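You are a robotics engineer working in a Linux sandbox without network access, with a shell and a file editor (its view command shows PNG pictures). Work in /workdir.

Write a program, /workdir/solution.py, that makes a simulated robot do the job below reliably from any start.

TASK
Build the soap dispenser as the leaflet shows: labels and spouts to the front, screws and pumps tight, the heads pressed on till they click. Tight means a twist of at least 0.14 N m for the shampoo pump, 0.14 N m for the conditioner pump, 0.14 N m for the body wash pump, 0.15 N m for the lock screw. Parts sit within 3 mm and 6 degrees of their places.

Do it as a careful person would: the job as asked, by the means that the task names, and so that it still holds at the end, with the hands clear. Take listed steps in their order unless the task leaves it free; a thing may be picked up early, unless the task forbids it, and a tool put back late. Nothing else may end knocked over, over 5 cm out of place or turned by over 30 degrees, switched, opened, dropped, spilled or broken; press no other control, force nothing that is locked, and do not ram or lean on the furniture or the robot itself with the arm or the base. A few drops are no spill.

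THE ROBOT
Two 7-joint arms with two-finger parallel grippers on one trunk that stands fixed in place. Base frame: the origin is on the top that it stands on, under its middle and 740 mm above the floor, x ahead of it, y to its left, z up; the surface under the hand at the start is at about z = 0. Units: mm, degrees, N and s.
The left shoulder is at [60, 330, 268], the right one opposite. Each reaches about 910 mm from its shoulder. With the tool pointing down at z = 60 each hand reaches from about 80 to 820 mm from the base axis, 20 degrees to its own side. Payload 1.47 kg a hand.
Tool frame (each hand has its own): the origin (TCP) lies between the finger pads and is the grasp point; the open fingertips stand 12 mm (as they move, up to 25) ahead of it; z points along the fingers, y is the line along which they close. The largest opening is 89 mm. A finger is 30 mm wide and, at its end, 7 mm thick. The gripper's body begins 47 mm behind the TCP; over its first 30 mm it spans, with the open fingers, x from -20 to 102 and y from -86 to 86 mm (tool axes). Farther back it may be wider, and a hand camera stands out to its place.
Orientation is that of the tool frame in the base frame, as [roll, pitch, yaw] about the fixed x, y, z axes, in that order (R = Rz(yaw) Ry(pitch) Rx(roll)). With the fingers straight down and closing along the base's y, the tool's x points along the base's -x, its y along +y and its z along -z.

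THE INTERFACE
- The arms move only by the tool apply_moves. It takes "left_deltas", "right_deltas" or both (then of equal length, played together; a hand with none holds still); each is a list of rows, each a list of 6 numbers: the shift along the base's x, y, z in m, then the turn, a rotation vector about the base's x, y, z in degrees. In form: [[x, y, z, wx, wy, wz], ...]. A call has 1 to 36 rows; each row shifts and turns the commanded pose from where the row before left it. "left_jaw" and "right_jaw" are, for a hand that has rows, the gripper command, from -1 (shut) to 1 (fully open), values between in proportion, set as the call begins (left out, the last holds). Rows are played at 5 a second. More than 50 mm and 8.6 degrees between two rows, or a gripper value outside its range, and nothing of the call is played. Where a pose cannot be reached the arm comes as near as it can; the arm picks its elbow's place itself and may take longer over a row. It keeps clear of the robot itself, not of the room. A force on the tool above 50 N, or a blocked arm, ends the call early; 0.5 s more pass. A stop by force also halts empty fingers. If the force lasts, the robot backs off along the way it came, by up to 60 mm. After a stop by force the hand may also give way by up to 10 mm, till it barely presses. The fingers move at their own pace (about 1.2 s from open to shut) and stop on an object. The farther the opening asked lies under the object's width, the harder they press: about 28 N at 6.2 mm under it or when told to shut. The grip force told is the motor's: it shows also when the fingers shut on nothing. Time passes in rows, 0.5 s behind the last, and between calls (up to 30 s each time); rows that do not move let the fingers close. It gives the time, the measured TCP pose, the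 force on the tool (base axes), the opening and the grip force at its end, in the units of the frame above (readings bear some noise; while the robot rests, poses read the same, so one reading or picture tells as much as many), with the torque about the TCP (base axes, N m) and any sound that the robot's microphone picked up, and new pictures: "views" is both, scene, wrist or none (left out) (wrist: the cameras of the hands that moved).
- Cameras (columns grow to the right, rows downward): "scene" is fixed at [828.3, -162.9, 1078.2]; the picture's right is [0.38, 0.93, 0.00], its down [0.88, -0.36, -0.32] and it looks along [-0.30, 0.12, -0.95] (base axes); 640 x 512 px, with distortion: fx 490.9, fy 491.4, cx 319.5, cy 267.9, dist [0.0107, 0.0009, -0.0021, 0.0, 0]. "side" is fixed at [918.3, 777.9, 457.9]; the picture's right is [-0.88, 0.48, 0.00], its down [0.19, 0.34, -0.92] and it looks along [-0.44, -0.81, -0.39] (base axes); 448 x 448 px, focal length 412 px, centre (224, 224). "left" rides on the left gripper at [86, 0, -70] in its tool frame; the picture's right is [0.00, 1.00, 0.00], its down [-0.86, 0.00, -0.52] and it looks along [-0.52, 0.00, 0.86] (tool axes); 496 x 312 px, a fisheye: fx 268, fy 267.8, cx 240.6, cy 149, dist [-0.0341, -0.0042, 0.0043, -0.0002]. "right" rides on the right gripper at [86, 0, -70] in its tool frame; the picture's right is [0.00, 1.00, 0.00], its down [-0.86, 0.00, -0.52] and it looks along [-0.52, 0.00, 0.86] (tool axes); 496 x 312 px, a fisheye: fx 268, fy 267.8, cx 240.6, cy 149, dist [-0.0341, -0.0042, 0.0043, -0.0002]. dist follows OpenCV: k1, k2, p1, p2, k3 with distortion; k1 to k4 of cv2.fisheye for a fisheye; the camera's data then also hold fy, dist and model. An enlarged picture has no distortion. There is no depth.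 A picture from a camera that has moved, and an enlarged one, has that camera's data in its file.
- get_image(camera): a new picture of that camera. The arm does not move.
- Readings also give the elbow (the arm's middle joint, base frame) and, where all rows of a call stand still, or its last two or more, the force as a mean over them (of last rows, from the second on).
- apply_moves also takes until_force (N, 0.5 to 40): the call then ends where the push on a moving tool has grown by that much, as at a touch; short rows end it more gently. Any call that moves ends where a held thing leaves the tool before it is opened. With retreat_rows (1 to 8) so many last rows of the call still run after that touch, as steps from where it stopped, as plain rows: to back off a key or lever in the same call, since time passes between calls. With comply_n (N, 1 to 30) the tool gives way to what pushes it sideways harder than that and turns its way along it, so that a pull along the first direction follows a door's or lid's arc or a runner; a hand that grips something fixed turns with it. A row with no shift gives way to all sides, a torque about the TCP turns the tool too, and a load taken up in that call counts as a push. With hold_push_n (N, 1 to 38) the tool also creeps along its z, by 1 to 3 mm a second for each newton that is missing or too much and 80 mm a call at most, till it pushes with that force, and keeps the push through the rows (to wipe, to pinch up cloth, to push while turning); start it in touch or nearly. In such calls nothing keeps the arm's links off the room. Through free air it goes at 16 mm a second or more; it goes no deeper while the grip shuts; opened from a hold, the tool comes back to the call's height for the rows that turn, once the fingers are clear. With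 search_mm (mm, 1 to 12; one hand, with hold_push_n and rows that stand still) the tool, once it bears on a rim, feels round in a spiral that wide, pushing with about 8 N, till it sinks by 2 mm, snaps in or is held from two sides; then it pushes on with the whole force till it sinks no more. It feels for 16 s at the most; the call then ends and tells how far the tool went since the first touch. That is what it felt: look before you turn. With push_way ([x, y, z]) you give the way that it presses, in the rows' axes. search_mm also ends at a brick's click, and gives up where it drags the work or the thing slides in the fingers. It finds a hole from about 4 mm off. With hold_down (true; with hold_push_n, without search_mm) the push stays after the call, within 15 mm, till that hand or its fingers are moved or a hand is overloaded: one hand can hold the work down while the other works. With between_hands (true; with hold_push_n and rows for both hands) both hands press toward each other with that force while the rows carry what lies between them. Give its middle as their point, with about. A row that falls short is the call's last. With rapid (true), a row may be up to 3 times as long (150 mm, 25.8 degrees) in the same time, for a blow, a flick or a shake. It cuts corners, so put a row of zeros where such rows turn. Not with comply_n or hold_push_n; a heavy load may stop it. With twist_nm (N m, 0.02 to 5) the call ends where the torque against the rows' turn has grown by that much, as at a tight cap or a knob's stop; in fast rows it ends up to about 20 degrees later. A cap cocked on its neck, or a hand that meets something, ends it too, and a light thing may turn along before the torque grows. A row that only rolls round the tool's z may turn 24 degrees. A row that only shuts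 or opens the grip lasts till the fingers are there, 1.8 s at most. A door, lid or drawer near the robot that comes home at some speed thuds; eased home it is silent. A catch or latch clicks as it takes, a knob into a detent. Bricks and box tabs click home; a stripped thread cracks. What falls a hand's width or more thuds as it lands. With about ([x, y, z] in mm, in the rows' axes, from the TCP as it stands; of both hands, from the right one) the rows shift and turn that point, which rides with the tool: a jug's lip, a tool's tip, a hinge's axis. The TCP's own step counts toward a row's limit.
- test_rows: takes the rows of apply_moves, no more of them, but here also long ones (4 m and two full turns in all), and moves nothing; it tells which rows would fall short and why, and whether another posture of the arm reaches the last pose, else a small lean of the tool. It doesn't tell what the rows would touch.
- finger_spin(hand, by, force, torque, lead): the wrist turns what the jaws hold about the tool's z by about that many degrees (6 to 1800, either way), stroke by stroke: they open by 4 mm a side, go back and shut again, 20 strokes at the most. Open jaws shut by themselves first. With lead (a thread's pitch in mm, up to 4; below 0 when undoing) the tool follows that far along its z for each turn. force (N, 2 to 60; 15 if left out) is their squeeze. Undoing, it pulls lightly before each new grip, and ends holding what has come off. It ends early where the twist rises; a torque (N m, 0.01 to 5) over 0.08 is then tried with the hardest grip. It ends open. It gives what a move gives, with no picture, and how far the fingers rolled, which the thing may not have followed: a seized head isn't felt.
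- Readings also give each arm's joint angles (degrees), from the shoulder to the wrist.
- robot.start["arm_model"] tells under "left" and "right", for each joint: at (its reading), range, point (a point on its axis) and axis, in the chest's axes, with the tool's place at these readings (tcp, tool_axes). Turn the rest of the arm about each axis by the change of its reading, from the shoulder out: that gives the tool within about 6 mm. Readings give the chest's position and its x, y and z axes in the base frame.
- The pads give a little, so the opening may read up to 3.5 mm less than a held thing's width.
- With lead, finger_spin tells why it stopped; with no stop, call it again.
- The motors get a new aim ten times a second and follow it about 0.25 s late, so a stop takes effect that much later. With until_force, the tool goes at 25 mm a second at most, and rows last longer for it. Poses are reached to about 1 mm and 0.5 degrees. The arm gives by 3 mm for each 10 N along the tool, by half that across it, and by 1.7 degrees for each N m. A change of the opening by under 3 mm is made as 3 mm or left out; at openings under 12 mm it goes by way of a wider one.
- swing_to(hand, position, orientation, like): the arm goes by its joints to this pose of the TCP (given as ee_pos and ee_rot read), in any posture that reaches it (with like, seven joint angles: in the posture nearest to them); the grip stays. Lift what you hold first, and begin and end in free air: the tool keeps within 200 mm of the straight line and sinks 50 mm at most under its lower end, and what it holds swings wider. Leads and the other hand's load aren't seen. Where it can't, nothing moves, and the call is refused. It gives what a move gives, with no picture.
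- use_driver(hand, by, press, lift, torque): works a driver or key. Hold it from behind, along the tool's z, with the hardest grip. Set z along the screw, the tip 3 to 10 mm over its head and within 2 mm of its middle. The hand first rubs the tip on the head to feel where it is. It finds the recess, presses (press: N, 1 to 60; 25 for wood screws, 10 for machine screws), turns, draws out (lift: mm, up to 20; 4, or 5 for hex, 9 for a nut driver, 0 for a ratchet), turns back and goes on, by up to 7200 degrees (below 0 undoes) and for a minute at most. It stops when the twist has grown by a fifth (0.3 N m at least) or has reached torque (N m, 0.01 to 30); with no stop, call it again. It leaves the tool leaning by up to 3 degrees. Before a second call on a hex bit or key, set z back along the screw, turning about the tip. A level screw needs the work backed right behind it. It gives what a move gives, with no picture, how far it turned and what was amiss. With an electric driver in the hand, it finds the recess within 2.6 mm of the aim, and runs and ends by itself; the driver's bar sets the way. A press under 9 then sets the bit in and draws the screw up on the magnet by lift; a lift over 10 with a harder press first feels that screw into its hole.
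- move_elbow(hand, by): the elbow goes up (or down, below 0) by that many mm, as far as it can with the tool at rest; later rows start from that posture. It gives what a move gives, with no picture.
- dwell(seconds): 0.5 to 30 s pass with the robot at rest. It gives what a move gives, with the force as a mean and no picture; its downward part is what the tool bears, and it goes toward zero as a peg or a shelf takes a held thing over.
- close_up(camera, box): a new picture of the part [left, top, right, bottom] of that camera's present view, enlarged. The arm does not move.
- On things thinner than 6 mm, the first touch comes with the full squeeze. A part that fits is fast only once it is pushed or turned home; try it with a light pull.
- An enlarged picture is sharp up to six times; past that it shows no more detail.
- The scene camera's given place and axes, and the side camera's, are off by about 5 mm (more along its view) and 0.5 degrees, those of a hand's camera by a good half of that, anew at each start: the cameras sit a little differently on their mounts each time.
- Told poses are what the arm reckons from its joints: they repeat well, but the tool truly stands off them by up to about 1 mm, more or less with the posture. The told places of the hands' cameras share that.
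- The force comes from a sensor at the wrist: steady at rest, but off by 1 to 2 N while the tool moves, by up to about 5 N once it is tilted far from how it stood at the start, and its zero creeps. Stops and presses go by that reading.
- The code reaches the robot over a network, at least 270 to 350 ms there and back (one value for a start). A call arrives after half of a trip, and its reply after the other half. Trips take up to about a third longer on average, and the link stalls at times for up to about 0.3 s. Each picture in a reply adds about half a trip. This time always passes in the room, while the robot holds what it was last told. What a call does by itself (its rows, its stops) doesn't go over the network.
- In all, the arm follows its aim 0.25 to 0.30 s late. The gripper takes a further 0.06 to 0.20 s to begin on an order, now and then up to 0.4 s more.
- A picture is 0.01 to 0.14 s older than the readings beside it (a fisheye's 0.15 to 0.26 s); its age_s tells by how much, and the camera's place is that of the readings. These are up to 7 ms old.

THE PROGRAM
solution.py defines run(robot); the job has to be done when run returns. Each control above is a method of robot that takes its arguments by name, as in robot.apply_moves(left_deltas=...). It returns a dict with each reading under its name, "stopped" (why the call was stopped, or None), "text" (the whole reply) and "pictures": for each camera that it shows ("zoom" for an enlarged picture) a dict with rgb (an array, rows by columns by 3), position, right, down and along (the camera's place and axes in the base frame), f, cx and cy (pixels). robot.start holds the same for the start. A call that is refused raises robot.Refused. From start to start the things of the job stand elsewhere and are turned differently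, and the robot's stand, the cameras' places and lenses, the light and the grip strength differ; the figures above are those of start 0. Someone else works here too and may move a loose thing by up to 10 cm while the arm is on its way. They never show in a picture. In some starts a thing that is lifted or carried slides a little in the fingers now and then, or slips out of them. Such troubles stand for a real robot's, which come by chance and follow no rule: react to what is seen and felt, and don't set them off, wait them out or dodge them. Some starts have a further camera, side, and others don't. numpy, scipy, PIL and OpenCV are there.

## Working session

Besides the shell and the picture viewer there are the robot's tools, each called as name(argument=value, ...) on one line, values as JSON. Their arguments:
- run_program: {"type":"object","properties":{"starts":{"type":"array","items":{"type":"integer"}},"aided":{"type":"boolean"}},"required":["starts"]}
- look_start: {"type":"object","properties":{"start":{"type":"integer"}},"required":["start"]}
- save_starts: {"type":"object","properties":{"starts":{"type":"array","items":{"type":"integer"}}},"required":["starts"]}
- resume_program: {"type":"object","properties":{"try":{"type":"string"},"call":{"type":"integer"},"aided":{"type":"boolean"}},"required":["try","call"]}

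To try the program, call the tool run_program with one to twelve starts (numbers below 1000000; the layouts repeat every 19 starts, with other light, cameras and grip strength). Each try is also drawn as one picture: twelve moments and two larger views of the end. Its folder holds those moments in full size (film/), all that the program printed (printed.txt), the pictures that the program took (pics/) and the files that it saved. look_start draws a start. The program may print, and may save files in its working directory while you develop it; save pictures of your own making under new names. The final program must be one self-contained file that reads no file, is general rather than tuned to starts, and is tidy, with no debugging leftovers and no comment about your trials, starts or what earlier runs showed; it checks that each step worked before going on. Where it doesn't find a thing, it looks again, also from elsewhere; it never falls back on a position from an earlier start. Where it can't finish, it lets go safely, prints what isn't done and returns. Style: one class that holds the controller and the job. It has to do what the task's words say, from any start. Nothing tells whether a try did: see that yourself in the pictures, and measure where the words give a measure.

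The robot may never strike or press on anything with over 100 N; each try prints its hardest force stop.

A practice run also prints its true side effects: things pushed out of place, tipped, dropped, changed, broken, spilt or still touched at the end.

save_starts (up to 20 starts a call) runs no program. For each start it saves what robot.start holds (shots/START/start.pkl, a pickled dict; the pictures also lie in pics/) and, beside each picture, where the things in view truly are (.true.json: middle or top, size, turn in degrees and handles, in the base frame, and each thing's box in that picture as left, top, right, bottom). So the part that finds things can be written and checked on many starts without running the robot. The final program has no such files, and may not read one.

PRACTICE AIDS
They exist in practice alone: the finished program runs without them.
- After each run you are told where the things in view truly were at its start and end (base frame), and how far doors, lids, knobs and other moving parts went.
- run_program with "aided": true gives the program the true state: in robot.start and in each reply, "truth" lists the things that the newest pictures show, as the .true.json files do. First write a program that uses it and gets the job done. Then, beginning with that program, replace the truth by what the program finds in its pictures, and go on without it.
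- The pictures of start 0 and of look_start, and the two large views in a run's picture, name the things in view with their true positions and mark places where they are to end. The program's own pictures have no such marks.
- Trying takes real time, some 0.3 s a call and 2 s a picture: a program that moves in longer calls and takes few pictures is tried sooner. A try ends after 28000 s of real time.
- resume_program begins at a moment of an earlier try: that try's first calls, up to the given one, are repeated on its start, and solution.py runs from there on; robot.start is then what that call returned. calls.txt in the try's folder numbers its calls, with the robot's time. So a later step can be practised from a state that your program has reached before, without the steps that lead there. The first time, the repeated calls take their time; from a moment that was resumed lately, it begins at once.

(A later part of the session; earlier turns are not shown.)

View /workdir/pics/m1.jpg

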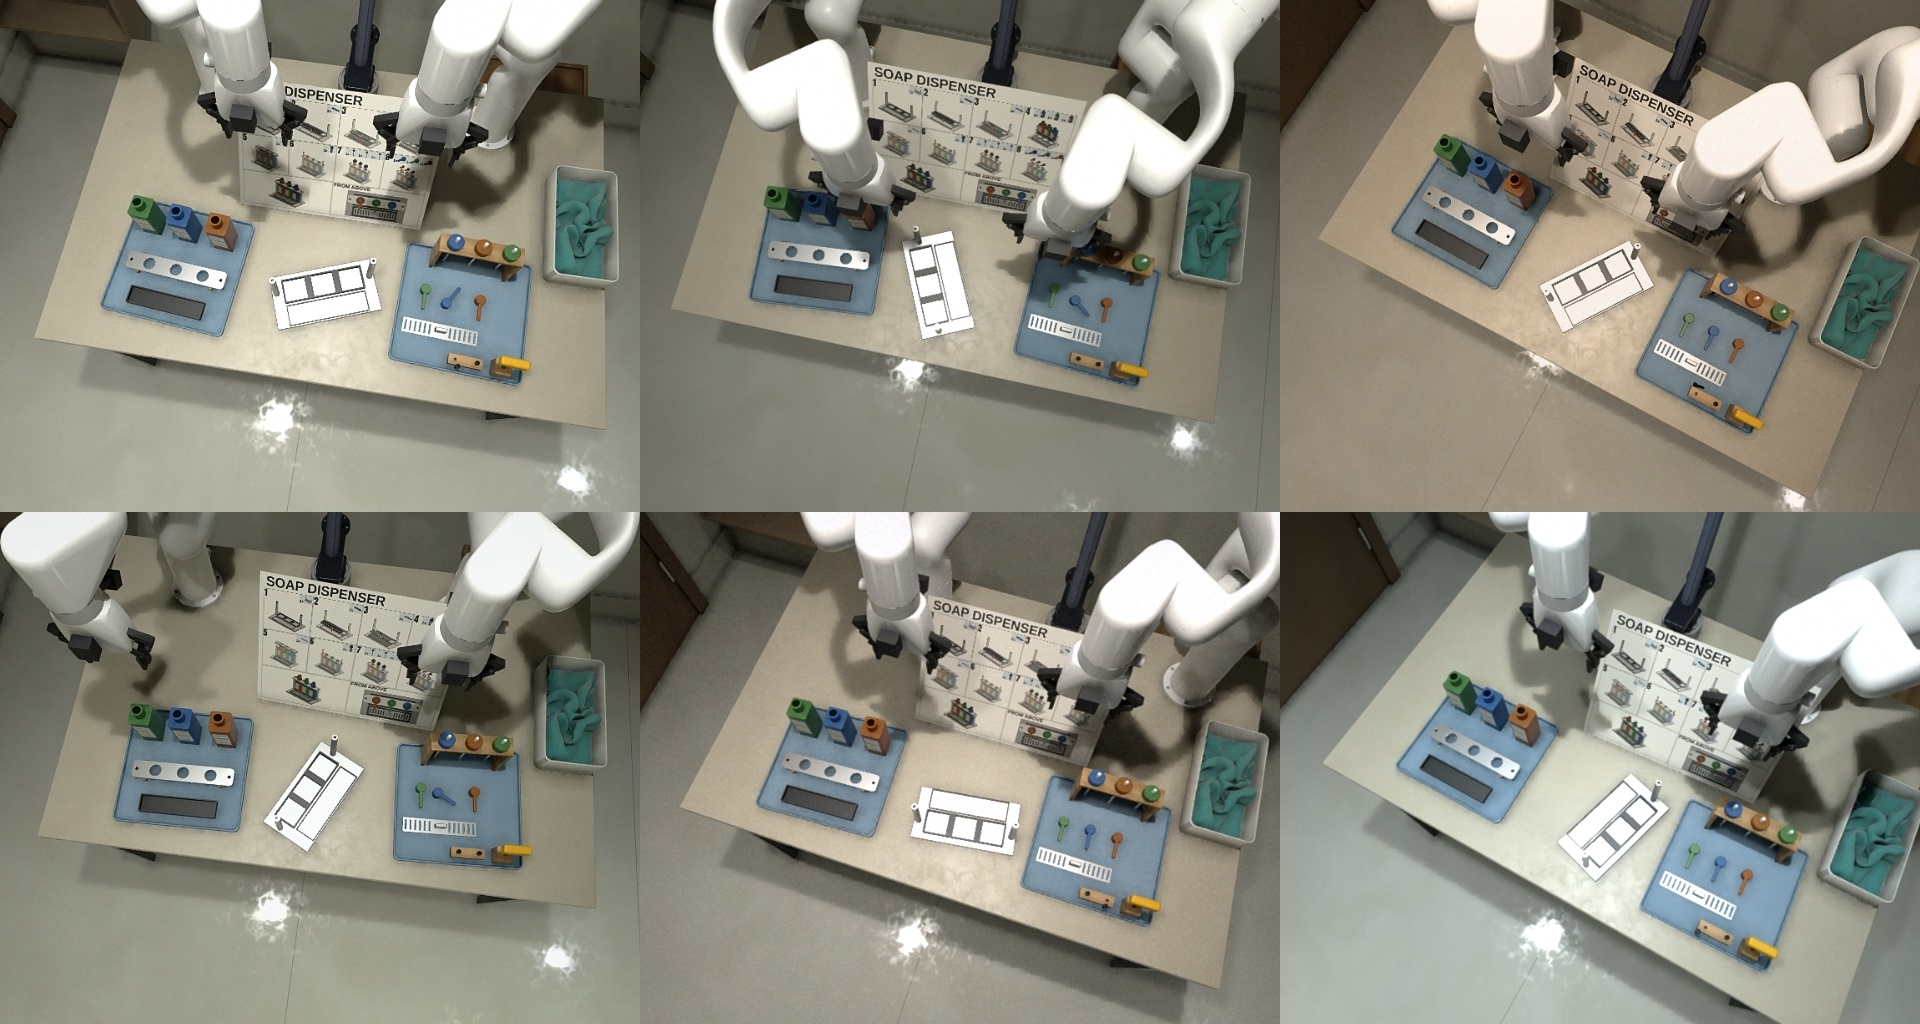

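View /workdir/pics/m2.jpg

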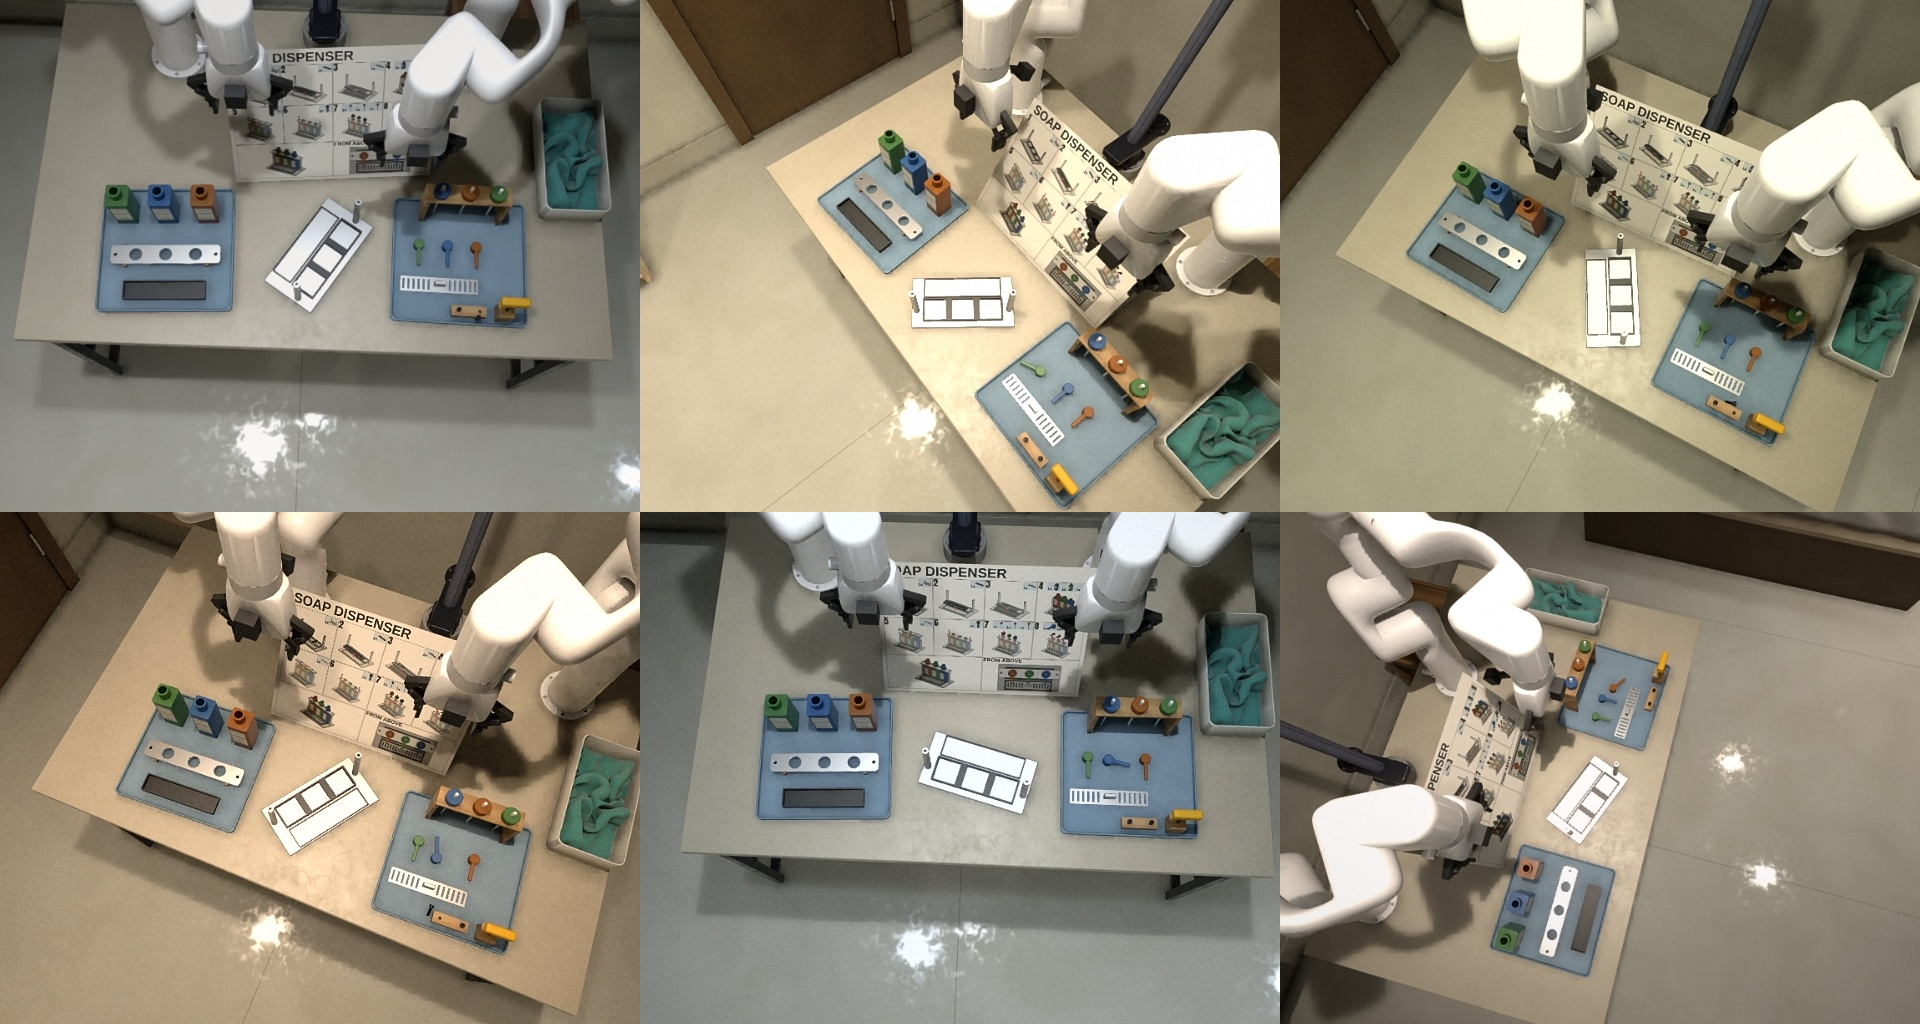

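```bash
cd /workdir; cat > solution.py <<'E'
import numpy as np, cv2
def proj(c,P):
    d=np.array(P,float)-c['position']; x=d@c['right']/(d@c['along']); y=d@c['down']/(d@c['along'])
    return np.array([c['cx']+c['f']*x,c['cy']+c['f']*y])
def run(robot):
    s=robot.start
    L=np.array([380,420,380])-s['left_ee_pos']; R=np.array([380,-420,380])-s['right_ee_pos']
    n=10
    r=robot.apply_moves(left_deltas=[list(L/n/1000)+[0,0,0]]*n,right_deltas=[list(R/n/1000)+[0,0,0]]*n,views='both')
    print(r['text'])
    c=r['pictures']['scene']
    for cam,box in [('scene',[245,55,465,235]),('scene',[250,85,360,175]),('scene',[345,95,455,185]),('scene',[250,130,360,220]),('scene',[340,145,450,235])]:
        r=robot.close_up(camera=cam,box=box); print(r['text']); print({k:(v if k!='rgb' else v.shape) for k,v in r['pictures']['zoom'].items()})
    r=robot.get_image(camera='side')
    for box in [[240,110,440,280],[200,220,420,410],[160,200,290,300]]:
        r=robot.close_up(camera='side',box=box)
E
```

```text
(no output)
```

run_program(starts=[9])

```text
start 9: the program ran to its end; ended at 8 s after 10 calls; force stops 0; side effects: none; picture: runs/002_start9/film.png
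truly, at the start (base frame, mm): dispenser stand middle [561.0, 32.0, 58.0], turned 153.0 degrees; shampoo flask middle [453.0, -185.0, 67.0], turned 92.0 degrees; body wash flask middle [456.0, -269.0, 67.0], turned 92.0 degrees; conditioner flask middle [459.0, -354.0, 67.0], turned 92.0 degrees; drip grid middle [598.0, 315.0, 16.0], turned 93.0 degrees; bottle yoke middle [551.0, -266.0, 17.0], turned 92.0 degrees; drip pan middle [626.0, -264.0, 11.0], turned 92.0 degrees; shampoo pump middle [437.0, 347.0, 81.0], turned 93.0 degrees; body wash pump middle [439.0, 291.0, 81.0], turned 93.0 degrees; conditioner pump middle [434.0, 403.0, 81.0], turned 93.0 degrees; shampoo pump head middle [528.0, 387.0, 13.0], turned 93.0 degrees; conditioner pump head middle [533.0, 267.0, 13.0], turned 93.0 degrees; lock screw middle [648.0, 399.0, 16.0], turned 93.0 degrees; body wash pump head middle [531.0, 320.0, 13.0], turned 151.0 degrees; lock screw middle [650.0, 355.0, 16.0], turned 93.0 degrees; soap dispenser leaflet middle [263.0, 83.0, 133.0], turned 86.0 degrees
truly, at the end (base frame, mm): dispenser stand middle [561.0, 32.0, 58.0], turned 153.0 degrees; shampoo flask middle [453.0, -185.0, 67.0], turned 92.0 degrees; body wash flask middle [456.0, -269.0, 67.0], turned 92.0 degrees; conditioner flask middle [459.0, -354.0, 67.0], turned 92.0 degrees; drip grid middle [598.0, 315.0, 16.0], turned 93.0 degrees; bottle yoke middle [551.0, -266.0, 17.0], turned 92.0 degrees; drip pan middle [626.0, -264.0, 11.0], turned 92.0 degrees; shampoo pump middle [437.0, 347.0, 81.0], turned 93.0 degrees; body wash pump middle [439.0, 291.0, 81.0], turned 93.0 degrees; conditioner pump middle [434.0, 403.0, 81.0], turned 93.0 degrees; shampoo pump head middle [528.0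, 387.0, 13.0], turned 93.0 degrees; conditioner pump head middle [533.0, 267.0, 13.0], turned 93.0 degrees; lock screw middle [648.0, 399.0, 16.0], turned 93.0 degrees; body wash pump head middle [531.0, 320.0, 13.0], turned 151.0 degrees; lock screw middle [650.0, 355.0, 16.0], turned 93.0 degrees; hex key middle [645.0, 447.0, 60.0], turned 93.0 degrees
t: 2.8
left_ee_pos: [379.6, 419.9, 379.7]
left_ee_rot: [-180.0, 0.0, 179.8]
left_wrist_force: [0.3, 0.1, 0.0]
left_torque: [-0.01, 0.04, 0.0]
left_finger_gap: 88.7
left_gripper_force: 0.1
left_joint angles: [65.5, -53.0, -44.5, 114.6, -35.5, 105.5, -156.1]
left_elbow: [6.1, 538.0, 473.8]
right_ee_pos: [379.9, -420.4, 379.9]
right_ee_rot: [-180.0, 0.1, 180.0]
right_wrist_force: [0.1, 0.1, -0.1]
right_torque: [-0.02, 0.03, -0.01]
right_finger_gap: 88.7
right_gripper_force: 0.0
right_joint angles: [-62.0, -34.0, 31.3, 117.1, 17.0, 92.7, 145.7]
right_elbow: [24.1, -205.2, 536.0]
left joints allow a turn about the tool's z of: [60.0, -360.0]
right joints allow a turn about the tool's z of: [90.0, -360.0]
chest position: [0.0, -0.1, 267.9]
chest axes: [[1.0, 0.0, 0.0], [0.0, 1.0, 0.0], [0.0, 0.0, 1.0]]
2.86 times; it has an f, cx and cy of its own
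{'position': array([ 826.1,   68.7, 1090.4]), 'right': array([-0.1232,  0.9924,  0.    ]), 'down': array([ 0.9553,  0.1186, -0.2708]), 'along': array([-0.2688, -0.0334, -0.9626]), 'f': 1427.6, 'cx': 218.5, 'cy': 605.7, 'age_s': 0.071, 'rgb': (512, 640, 3)}
5.73 times; it has an f, cx and cy of its own
{'position': array([ 826.1,   68.7, 1090.4]), 'right': array([-0.1232,  0.9924,  0.    ]), 'down': array([ 0.9553,  0.1186, -0.2708]), 'along': array([-0.2688, -0.0334, -0.9626]), 'f': 2857.9, 'cx': 402.8, 'cy': 1042.5, 'age_s': 0.077, 'rgb': (512, 640, 3)}
5.71 times; it has an f, cx and cy of its own
{'position': array([ 826.1,   68.7, 1090.4]), 'right': array([-0.1232,  0.9924,  0.    ]), 'down': array([ 0.9553,  0.1186, -0.2708]), 'along': array([-0.2688, -0.0334, -0.9626]), 'f': 2849.9, 'cx': -139.0, 'cy': 983.4, 'age_s': 0.082, 'rgb': (512, 640, 3)}
5.71 times; it has an f, cx and cy of its own
{'position': array([ 826.1,   68.7, 1090.4]), 'right': array([-0.1232,  0.9924,  0.    ]), 'down': array([ 0.9553,  0.1186, -0.2708]), 'along': array([-0.2688, -0.0334, -0.9626]), 'f': 2849.9, 'cx': 402.8, 'cy': 784.8, 'age_s': 0.087, 'rgb': (512, 640, 3)}
5.71 times; it has an f, cx and cy of its own
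{'position': array([ 826.1,   68.7, 1090.4]), 'right': array([-0.1232,  0.9924,  0.    ]), 'down': array([ 0.9553,  0.1186, -0.2708]), 'along': array([-0.2688, -0.0334, -0.9626]), 'f': 2847.3, 'cx': -110.5, 'cy': 698.9, 'age_s': 0.083, 'rgb': (512, 640, 3)}
```

```bash
cd /workdir; ls runs/002_start9 runs/002_start9/pics; cat runs/002_start9/calls.txt; cat > mont.py <<'E'
import sys,cv2,numpy as np
def mont(files,out,cols=2,scale=1.0):
    ims=[cv2.imread(f) if isinstance(f,str) else f for f in files]
    ims=[cv2.resize(i,None,fx=scale,fy=scale,interpolation=cv2.INTER_AREA if scale<1 else cv2.INTER_CUBIC) for i in ims]
    h=max(i.shape[0] for i in ims); w=max(i.shape[1] for i in ims)
    rows=(len(ims)+cols-1)//cols
    M=np.zeros((rows*h,cols*w,3),np.uint8)
    for k,i in enumerate(ims):
        M[k//cols*h:k//cols*h+i.shape[0],k%cols*w:k%cols*w+i.shape[1]]=i
    cv2.imwrite(out,M)
if __name__=='__main__':
    mont(sys.argv[4:],sys.argv[1],int(sys.argv[2]),float(sys.argv[3]))
E
python3 mont.py pics/a.jpg 2 1.3 $(ls runs/002_start9/pics/*zoom*.png | sed -n 2,5p);  python3 mont.py pics/b.jpg 2 1.3 $(ls runs/002_start9/pics/*zoom*.png | sed -n '1p;6,8p')
```

```text
runs/002_start9:
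calls.txt
film
film.png
pics
printed.txt
solution.py

runs/002_start9/pics:
000_left.json
000_left.png
000_right.json
000_right.png
000_scene.json
000_scene.png
000_side.json
000_side.png
001_left.json
001_left.png
001_right.json
001_right.png
001_scene.json
001_scene.png
002_zoom.json
002_zoom.png
003_zoom.json
003_zoom.png
004_zoom.json
004_zoom.png
005_zoom.json
005_zoom.png
006_zoom.json
006_zoom.png
007_side.json
007_side.png
008_zoom.json
008_zoom.png
009_zoom.json
009_zoom.png
010_zoom.json
010_zoom.png
1 2.8 s apply_moves
2 3.6 s close_up
3 4.0 s close_up
4 4.5 s close_up
5 5.0 s close_up
6 5.4 s close_up
7 5.9 s get_image
8 6.4 s close_up
9 6.8 s close_up
10 7.3 s close_up
```

View /workdir/pics/a.jpg

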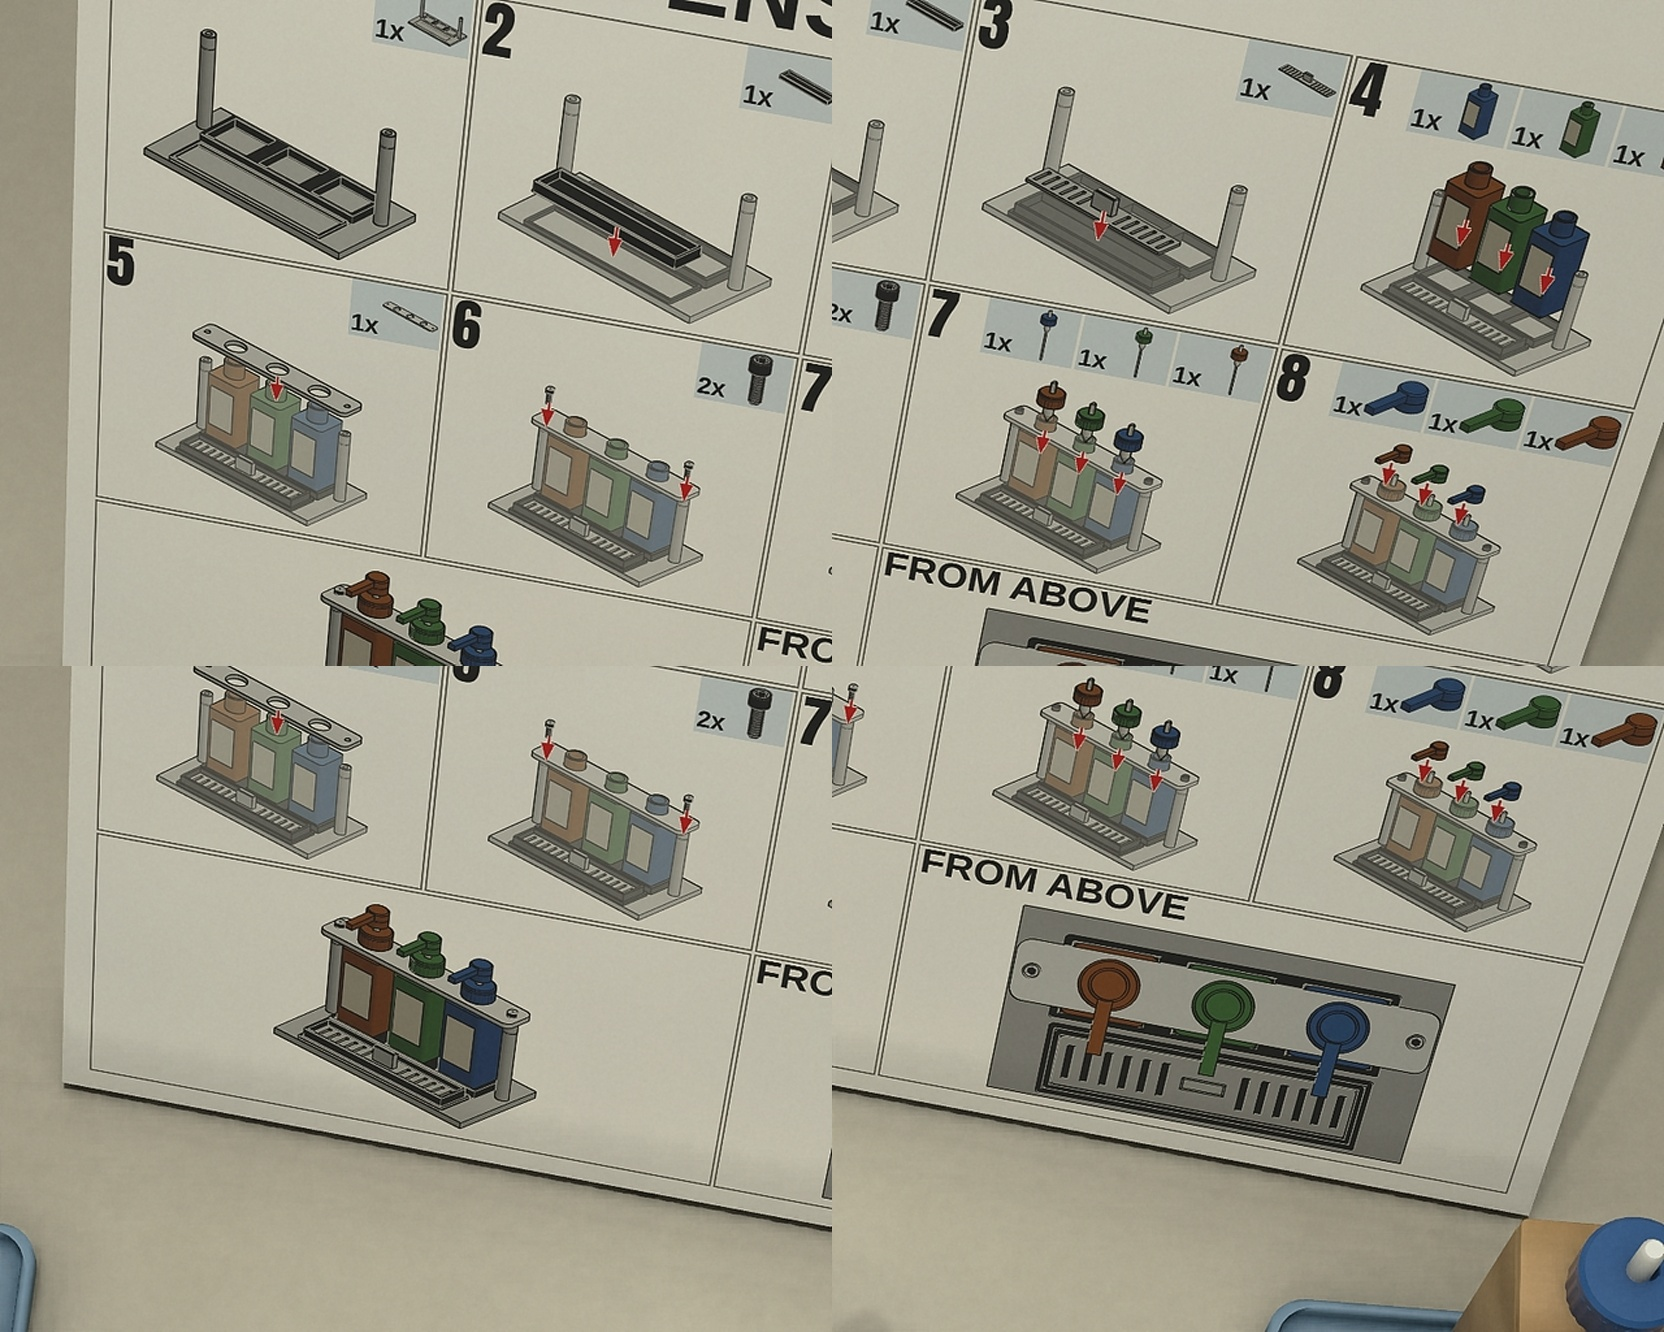

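View /workdir/pics/b.jpg

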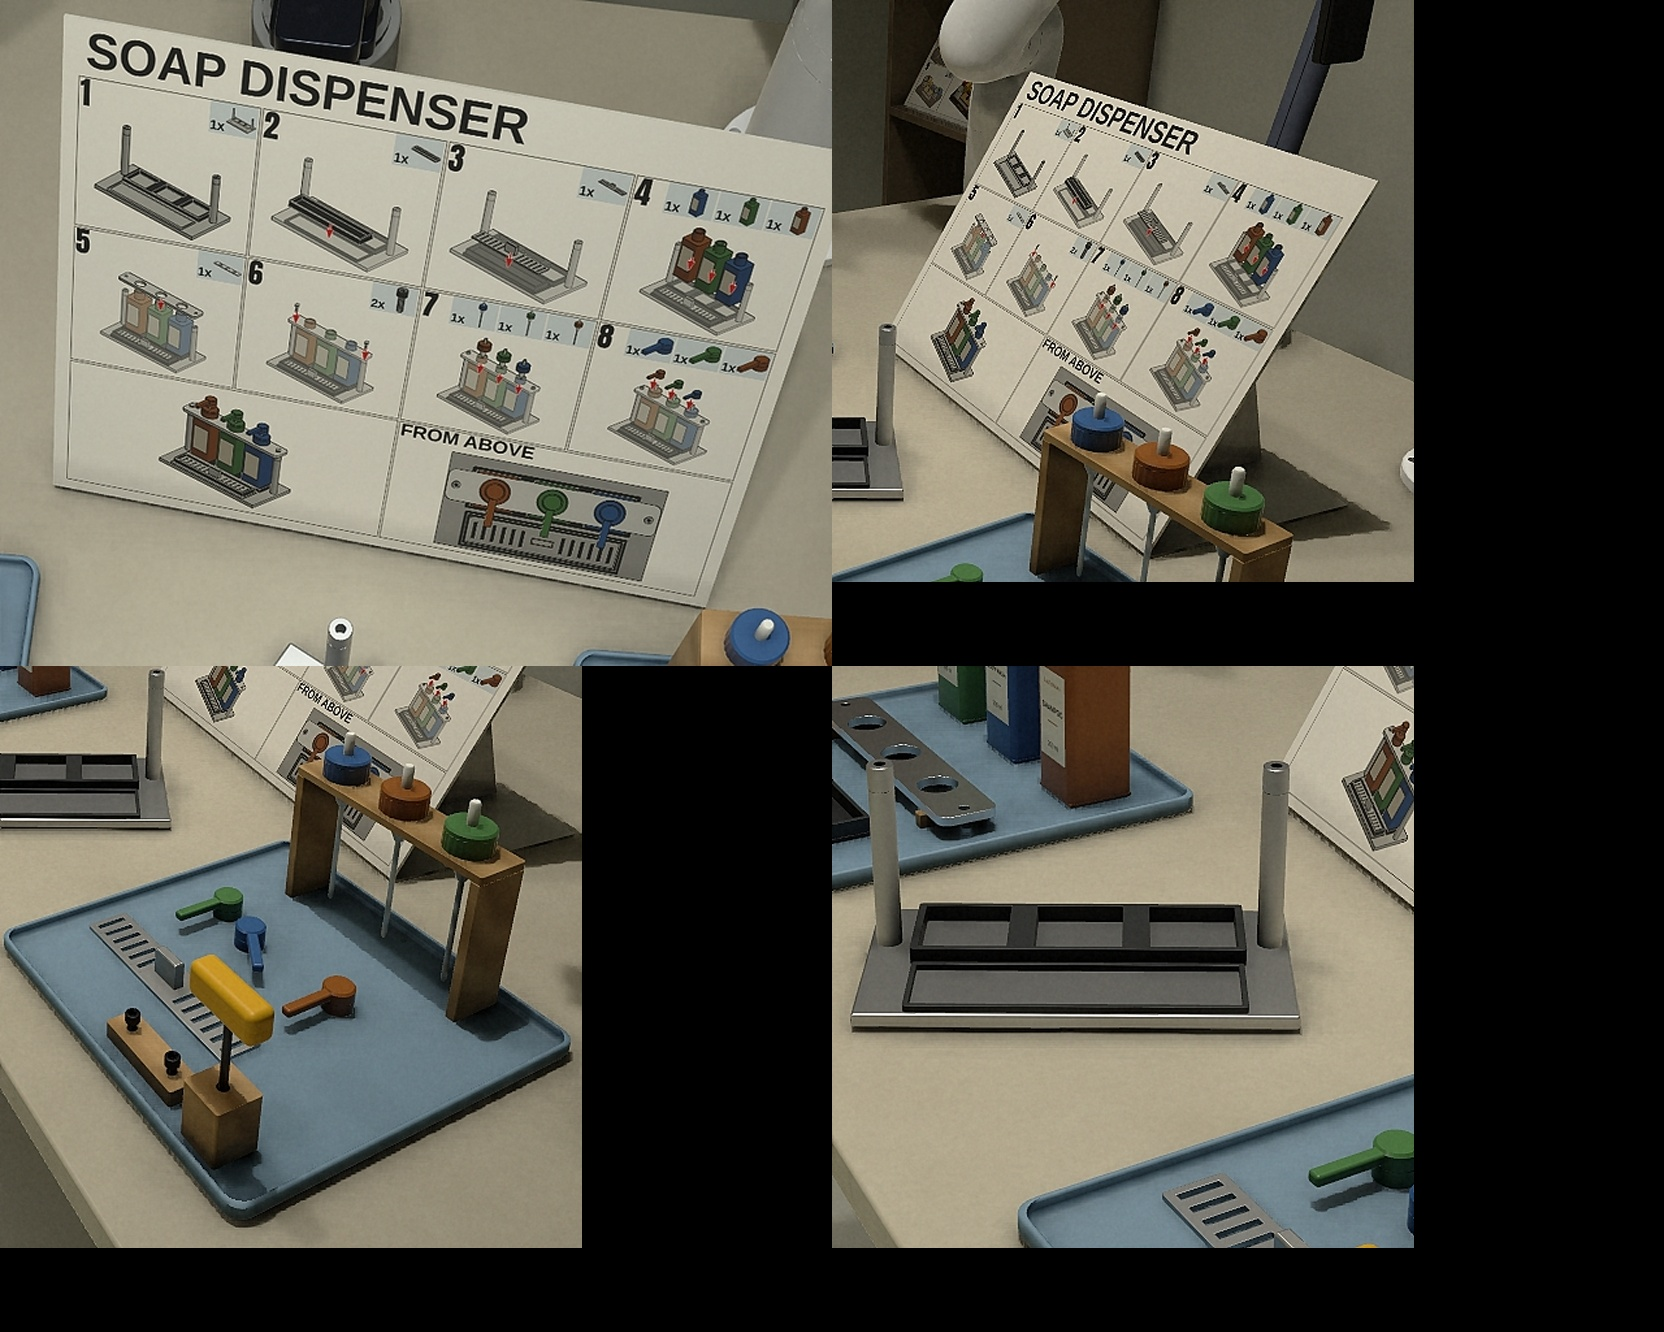

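View /workdir/runs/002_start9/film.png

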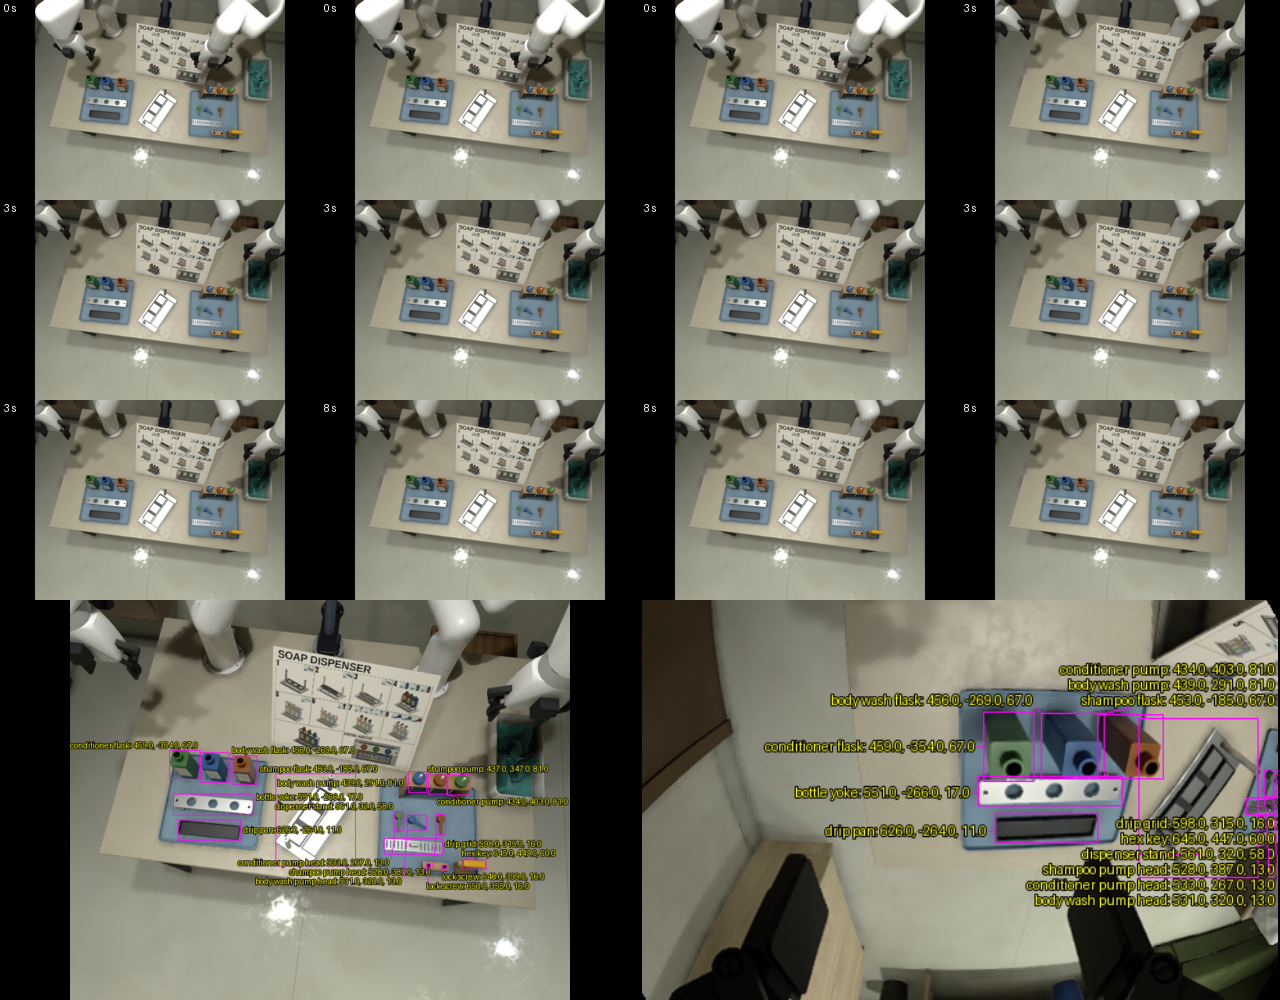

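```bash
cd /workdir; ls runs/002_start9/film; python3 -c "
import pickle,numpy as np
np.set_printoptions(suppress=True)
for s in range(19):
    d=pickle.load(open(f'shots/{s}/start.pkl','rb'))
    p=d['pictures']
    print(s,p['scene']['position'],p['scene']['f'],p['side']['position'],p['left']['f'],p['left']['rgb'].shape,d['left_ee_pos'],d['right_ee_pos'],d['left_joint angles'],d['right_joint angles'],d['left_ee_rot'],d['right_ee_rot'])
"
```

```text
00_0s.png
01_0s.png
02_0s.png
03_3s.png
04_3s.png
05_3s.png
06_3s.png
07_3s.png
08_3s.png
09_8s.png
10_8s.png
11_8s.png
0 [ 828.3 -162.9 1078.2] 490.9 [918.3 777.9 457.9] 268.0 (312, 496, 3) [435.2, 157.9, 287.0] [433.9, -161.8, 303.2] [83.5, -21.4, -50.8, 119.9, -17.0, 74.8, -140.5] [82.9, -22.6, -49.6, 118.2, -17.4, 77.3, -140.5] [180.0, -0.1, -179.8] [179.8, 0.1, -180.0]
1 [1029.9  136.6 1354.3] 704.9 [1087.  1026.8  635.5] 268.0 (312, 496, 3) [429.0, 173.2, 294.4] [437.9, -237.2, 365.5] [39.4, -15.6, -14.5, 121.6, -4.0, 73.6, -153.5] [93.1, -39.2, -54.0, 109.4, -30.8, 95.3, -136.9] [180.0, 0.0, -180.0] [179.9, -0.1, -180.0]
2 [ 986.5 -238.1 1378.2] 687.9 [1098.3  690.9  382.1] 268.0 (312, 496, 3) [362.3, 148.4, 327.2] [357.5, -159.3, 357.6] [61.5, -27.3, -23.8, 124.1, -10.8, 81.4, -138.3] [64.1, -29.5, -25.2, 120.1, -12.1, 87.0, -137.5] [180.0, 0.0, 180.0] [-180.0, 0.0, 180.0]
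3 [ 987.9  -25.6 1389.8] 704.9 [1164.9  995.8  651.8] 268.0 (312, 496, 3) [401.1, 231.5, 318.7] [361.3, -150.8, 359.1] [36.3, -25.4, -16.2, 125.4, -7.0, 79.1, -157.1] [57.6, -26.4, -20.3, 118.9, -8.9, 86.2, -140.1] [-180.0, 0.0, -180.0] [180.0, 0.0, 180.0]
4 [ 729.4    0.2 1102.6] 510.3 [1051.  1114.5  633.7] 268.0 (312, 496, 3) [418.9, 198.5, 288.1] [359.7, -154.0, 346.5] [38.4, -19.5, -15.8, 125.9, -5.5, 73.0, -154.7] [58.4, -27.5, -21.3, 121.5, -9.7, 84.5, -139.6] [179.9, 0.0, -179.8] [180.0, -0.1, 179.9]
5 [ 689.4   58.9 1106.5] 508.6 [1116.5 1076.8  446.7] 268.0 (312, 496, 3) [433.2, 162.7, 292.7] [346.3, -183.2, 348.8] [39.7, -13.9, -13.9, 120.4, -3.5, 73.1, -152.8] [62.1, -34.3, -24.7, 124.6, -13.6, 87.3, -138.0] [180.0, 0.0, -180.0] [180.0, 0.0, -180.0]
6 [ 820.2   38.6 1100.5] 508.8 [1137.9  657.8  507.3] 268.0 (312, 496, 3) [368.7, 132.6, 359.4] [364.6, -142.1, 347.2] [47.4, -21.9, -11.7, 116.5, -4.3, 85.0, -143.1] [62.1, -25.9, -23.6, 119.9, -10.1, 84.2, -138.3] [180.0, 0.0, 180.0] [179.9, 0.0, -180.0]
7 [ 685.4   42.6 1107.1] 493.9 [1137.6 1037.1  584.5] 268.0 (312, 496, 3) [437.3, 151.0, 297.0] [433.9, -162.5, 298.1] [40.1, -12.2, -13.3, 118.1, -2.9, 73.8, -152.1] [82.8, -22.6, -49.7, 119.0, -17.6, 76.6, -140.5] [180.0, 0.0, -180.0] [180.0, 0.1, 180.0]
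8 [ 645.   128.6 1109.4] 498.6 [1149.2 1094.9  509.3] 268.0 (312, 496, 3) [361.1, 153.0, 317.8] [376.7, -106.5, 375.2] [63.3, -28.7, -25.8, 126.2, -12.2, 80.3, -137.4] [46.5, -17.1, -9.3, 110.0, -2.7, 86.9, -142.2] [-180.0, 0.0, -179.9] [-180.0, 0.0, 180.0]
9 [ 826.1   68.7 1090.4] 498.9 [934.1 827.5 482.9] 268.0 (312, 496, 3) [401.3, 229.6, 311.8] [434.1, -330.2, 312.7] [79.0, -39.2, -45.8, 124.9, -27.1, 85.3, -137.4] [-60.5, -33.3, 46.5, 122.3, 23.7, 82.5, 157.7] [179.9, 0.0, 179.8] [-179.9, 0.1, 180.0]
10 [ 836.8    1.1 1089.3] 504.9 [785.3 708.5 563.2] 268.0 (312, 496, 3) [385.9, 66.5, 321.5] [388.0, -251.4, 326.4] [38.8, -11.7, 0.1, 114.0, 0.0, 77.7, -141.1] [74.2, -42.1, -42.1, 125.3, -26.8, 88.7, -139.1] [180.0, 0.0, -180.0] [180.0, 0.0, -179.9]
11 [ 825.3  207.8 1075.8] 504.4 [1354.2 1030.3  394.9] 268.0 (312, 496, 3) [393.2, 242.5, 329.0] [381.7, -89.5, 320.4] [77.7, -41.5, -43.8, 123.6, -27.3, 89.2, -137.6] [47.8, -15.3, -9.7, 117.4, -2.5, 77.7, -140.9] [179.9, -0.1, 179.9] [179.9, 0.0, 179.9]
12 [ 972.8   16.6 1410.5] 704.9 [1100.2  680.9  501. ] 268.0 (312, 496, 3) [433.1, 161.3, 284.4] [369.2, -130.4, 336.3] [98.8, -32.2, -60.3, 119.7, -28.0, 79.2, -131.6] [60.1, -23.5, -21.8, 120.2, -8.6, 81.8, -138.9] [179.9, -0.2, 179.9] [-179.9, 0.0, -180.0]
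13 [ 786.   359.3 1052.2] 491.7 [905.7 863.7 480.1] 268.0 (312, 496, 3) [392.1, 246.0, 338.0] [373.7, -117.4, 313.3] [77.6, -41.8, -43.1, 122.4, -27.2, 90.7, -137.7] [49.2, -20.2, -12.6, 122.6, -4.5, 77.0, -141.6] [-180.0, 0.0, 180.0] [179.9, 0.2, 179.9]
14 [ 686.1   82.9 1098.6] 497.1 [ 869.5 -883.1  464.9] 268.0 (312, 496, 3) [365.3, 140.0, 367.4] [360.3, -152.5, 373.1] [60.6, -24.5, -21.9, 115.8, -8.9, 87.3, -139.2] [60.9, -27.0, -22.4, 116.5, -9.9, 88.6, -139.2] [179.9, -0.1, 179.9] [179.9, 0.1, -179.8]
15 [ 814.9   14.1 1074.7] 512.4 [1079.3  623.1  424.7] 268.0 (312, 496, 3) [385.9, 65.9, 305.3] [380.9, -263.1, 334.1] [38.8, -11.6, 0.2, 116.5, 0.0, 75.0, -141.0] [73.7, -44.7, -41.1, 125.1, -27.6, 91.3, -138.8] [-180.0, 0.0, -180.0] [-180.0, 0.0, 180.0]
16 [ 951.4   53.7 1433. ] 704.9 [1189.2 1129.7  467.5] 268.0 (312, 496, 3) [392.4, 245.2, 356.0] [369.8, -129.7, 349.7] [75.9, -39.5, -41.5, 119.1, -24.9, 92.4, -139.5] [62.1, -23.4, -23.0, 117.8, -9.0, 84.0, -138.3] [179.9, -0.1, -180.0] [180.0, 0.0, 180.0]
17 [ 632.6  -97.4 1111.8] 399.7 [934.7 894.  457.6] 268.0 (312, 496, 3) [415.2, 204.5, 304.1] [380.0, -96.2, 360.1] [47.3, -21.9, -23.3, 124.2, -8.7, 76.3, -152.4] [51.1, -16.0, -12.5, 111.3, -3.5, 84.4, -140.5] [180.0, 0.0, -180.0] [180.0, 0.0, 179.9]
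18 [ 927.8   -3.8 1411. ] 704.9 [1112.   603.6  358.8] 268.0 (312, 496, 3) [317.4, 41.7, 367.1] [370.6, -276.9, 332.5] [39.7, -17.5, 7.0, 111.8, 2.1, 85.5, -133.8] [72.3, -48.0, -40.2, 127.0, -28.7, 92.9, -138.8] [-180.0, 0.0, 179.9] [180.0, 0.0, 180.0]
```

```bash
mkdir -p /workdir/dev; cd /workdir; cat > dev/xlib.py <<'E'
import numpy as np, cv2, pickle, math
from scipy.spatial.transform import Rotation as Rot
np.set_printoptions(suppress=True,precision=2,linewidth=160)
def Rz(a): return Rot.from_euler('z',a,degrees=True).as_matrix()
def Ry(a): return Rot.from_euler('y',a,degrees=True).as_matrix()
def Rx(a): return Rot.from_euler('x',a,degrees=True).as_matrix()
def down(yaw,pitch=0): return Rz(yaw)@Rx(180)@Ry(pitch)   # tool x has azimuth yaw
def wrap(a,p=360): return (a+p/2)%p-p/2
def project(c,P):
    d=np.asarray(P,float)-c['position']; X=d@c['right']; Y=d@c['down']; Z=d@c['along']
    if c.get('model')=='fisheye':
        r=np.hypot(X,Y)+1e-9; t=np.arctan2(r,Z); k=c['dist']; t2=t*t
        s=t*(1+t2*(k[0]+t2*(k[1]+t2*(k[2]+t2*k[3]))))/r; x,y=X*s,Y*s
    else:
        x,y=X/Z,Y/Z
        if c.get('model')=='radial':
            k=c['dist']; r2=x*x+y*y; g=1+r2*(k[0]+r2*(k[1]+r2*k[4]))
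            x,y=x*g+2*k[2]*x*y+k[3]*(r2+2*x*x),y*g+k[2]*(r2+2*y*y)+2*k[3]*x*y
    return np.stack([c['cx']+c['f']*x,c['cy']+c.get('fy',c['f'])*y],-1)
class X:
    def __init__(s,robot):
        s.r=robot; s.last=robot.start; s.pics=[]; s.cams=dict(robot.start['pictures']); s.truth={}
        s.note(robot.start)
    def note(s,r):
        if 'left_ee_pos' in r: s.last=r
        for t in r.get('truth',{}).get('things',[]) if isinstance(r.get('truth'),dict) else r.get('truth',[]) or []:
            s.truth[t['name']]=t
        for k,v in r.get('pictures',{}).items():
            if k!='zoom': s.cams[k]=v
        return r
    def pose(s,h): return np.array(s.last[h+'_ee_pos'],float),Rot.from_euler('xyz',s.last[h+'_ee_rot'],degrees=True).as_matrix()
    def yaw(s,h):
        R=s.pose(h)[1]; return math.degrees(math.atan2(R[1,1],R[0,1]))+90
    def show(s,h,tag=''):
        r=s.last; print(tag,h,'t',r['t'],r[h+'_ee_pos'],r[h+'_ee_rot'],'F',r[h+'_wrist_force'],'T',r[h+'_torque'],'gap',r[h+'_finger_gap'],r[h+'_gripper_force'],'J',r[h+'_joint angles'],r['stopped'] or '')
    def rows(s,h,rows,**k):
        if 'jaw' in k: k[h+'_jaw']=k.pop('jaw')
        return s.note(s.r.apply_moves(**{h+'_deltas':[list(map(float,x)) for x in rows]},**k))
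    def move(s,h,p=None,R=None,step=35,**k):
        p0,R0=s.pose(h); p=p0 if p is None else np.array(p,float); R=R0 if R is None else R
        w=Rot.from_matrix(R@R0.T).as_rotvec(degrees=True)
        n=max(1,math.ceil(max(np.linalg.norm(p-p0)/step,np.linalg.norm(w)/8)))
        return s.rows(h,[list((p-p0)/n/1000)+list(w/n)]*n,**k)
    def turn(s,h,a,**k):
        n=math.ceil(abs(a)/20); return s.rows(h,[[0,0,0,0,0,a/n]]*n,**k)
    def goto(s,h,p,yaw,pitch=0,**k):
        # turn the way that keeps joint 7 in range
        p0,R0=s.pose(h); sg=1 if h=='left' else -1; sh=np.array([60,330*sg])
        az=lambda q: math.degrees(math.atan2(*(np.array(q[:2])-sh)[::-1]))
        j=s.last[h+'_joint angles'][6]; d=wrap(yaw-s.yaw(h)); daz=wrap(az(p)-az(p0))
        d=min([d,d-360,d+360],key=lambda d:abs(j+sg*(d-daz)))
        if abs(d)>100: s.turn(h,d-np.sign(d)*10)
        return s.move(h,p,down(yaw,pitch),**k)
    def pic(s,cam,tag=''):
        r=s.note(s.r.get_image(camera=cam)); c=dict(r['pictures'][cam]); s.keep(c,cam,tag); return c
    def keep(s,c,cam,tag):
        c['tag']=tag; c['cam']=cam
        if cam in('left','right'): c['tool']=s.pose(cam)
        s.pics.append(c)
    def zoom(s,cam,P,half,tag=''):
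        c=dict(s.cams[cam])
        if cam in('left','right'):
            p,R=s.pose(cam); c.update(position=p+R@[86,0,-70],right=R@[0,1,0],down=R@[-.855,0,-.518],along=R@[-.518,0,.855])
        u=project(c,P); H,W=c['rgb'].shape[:2]; hw=max(W/12,half*c['f']/np.linalg.norm(P-c['position'])); hh=hw*H/W
        hw=min(hw,W/2-1);hh=min(hh,H/2-1)
        u=np.clip(u,[hw,hh],[W-hw,H-hh])
        r=s.note(s.r.close_up(camera=cam,box=[int(round(v)) for v in (u[0]-hw,u[1]-hh,u[0]+hw,u[1]+hh)])); z=dict(r['pictures']['zoom']); s.keep(z,cam,tag); return z
    def save(s,name='pics.pkl'): pickle.dump((s.pics,s.truth),open(name,'wb'))
    def T(s,name): t=s.truth[name]; return np.array(t['centre']),t['yaw']
E
cat > dev/e1.py <<'E'
def run(robot):
    print(type(robot.start['truth']), str(robot.start['truth'])[:300])
    x=X(robot)
    x.move('right',[380,-420,300]); x.show('right')
    S,sy=x.T('dispenser stand'); S[2]=0
    def loc(v): return S+Rz(sy)@np.array(v,float)
    for yaw,z,pitch,off in [(sy+90,170,0,0),(sy,200,0,0),(sy-90,170,0,0),(sy-180,200,0,0),(sy-90,160,31,-40)]:
        p=S+[0,0,z]+Rz(yaw)@[off,0,0]
        x.goto('left',p,yaw,pitch); x.show('left',str(p)+str(yaw))
        x.pic('left','stand')
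        for v in [(-60,0,10),(60,0,10)]: x.zoom('left',loc(v),75,'stand')
        if yaw in(sy+90,sy-90):
            for v in [(-103,20,115),(103,20,115)]: x.zoom('left',loc(v),30,'post')
    print(x.pics[1].keys(),{k:v for k,v in x.pics[1].items() if k!='rgb'},{k:v for k,v in x.pics[0].items() if k!='rgb'})
    x.move('left',[380,420,300])
    x.pic('scene','scene')
    for v in [(-60,0,10),(60,0,10)]: x.zoom('scene',loc(v),70,'stand')
    x.save()
E
cat dev/xlib.py dev/e1.py > solution.py
```

```text
(no output)
```

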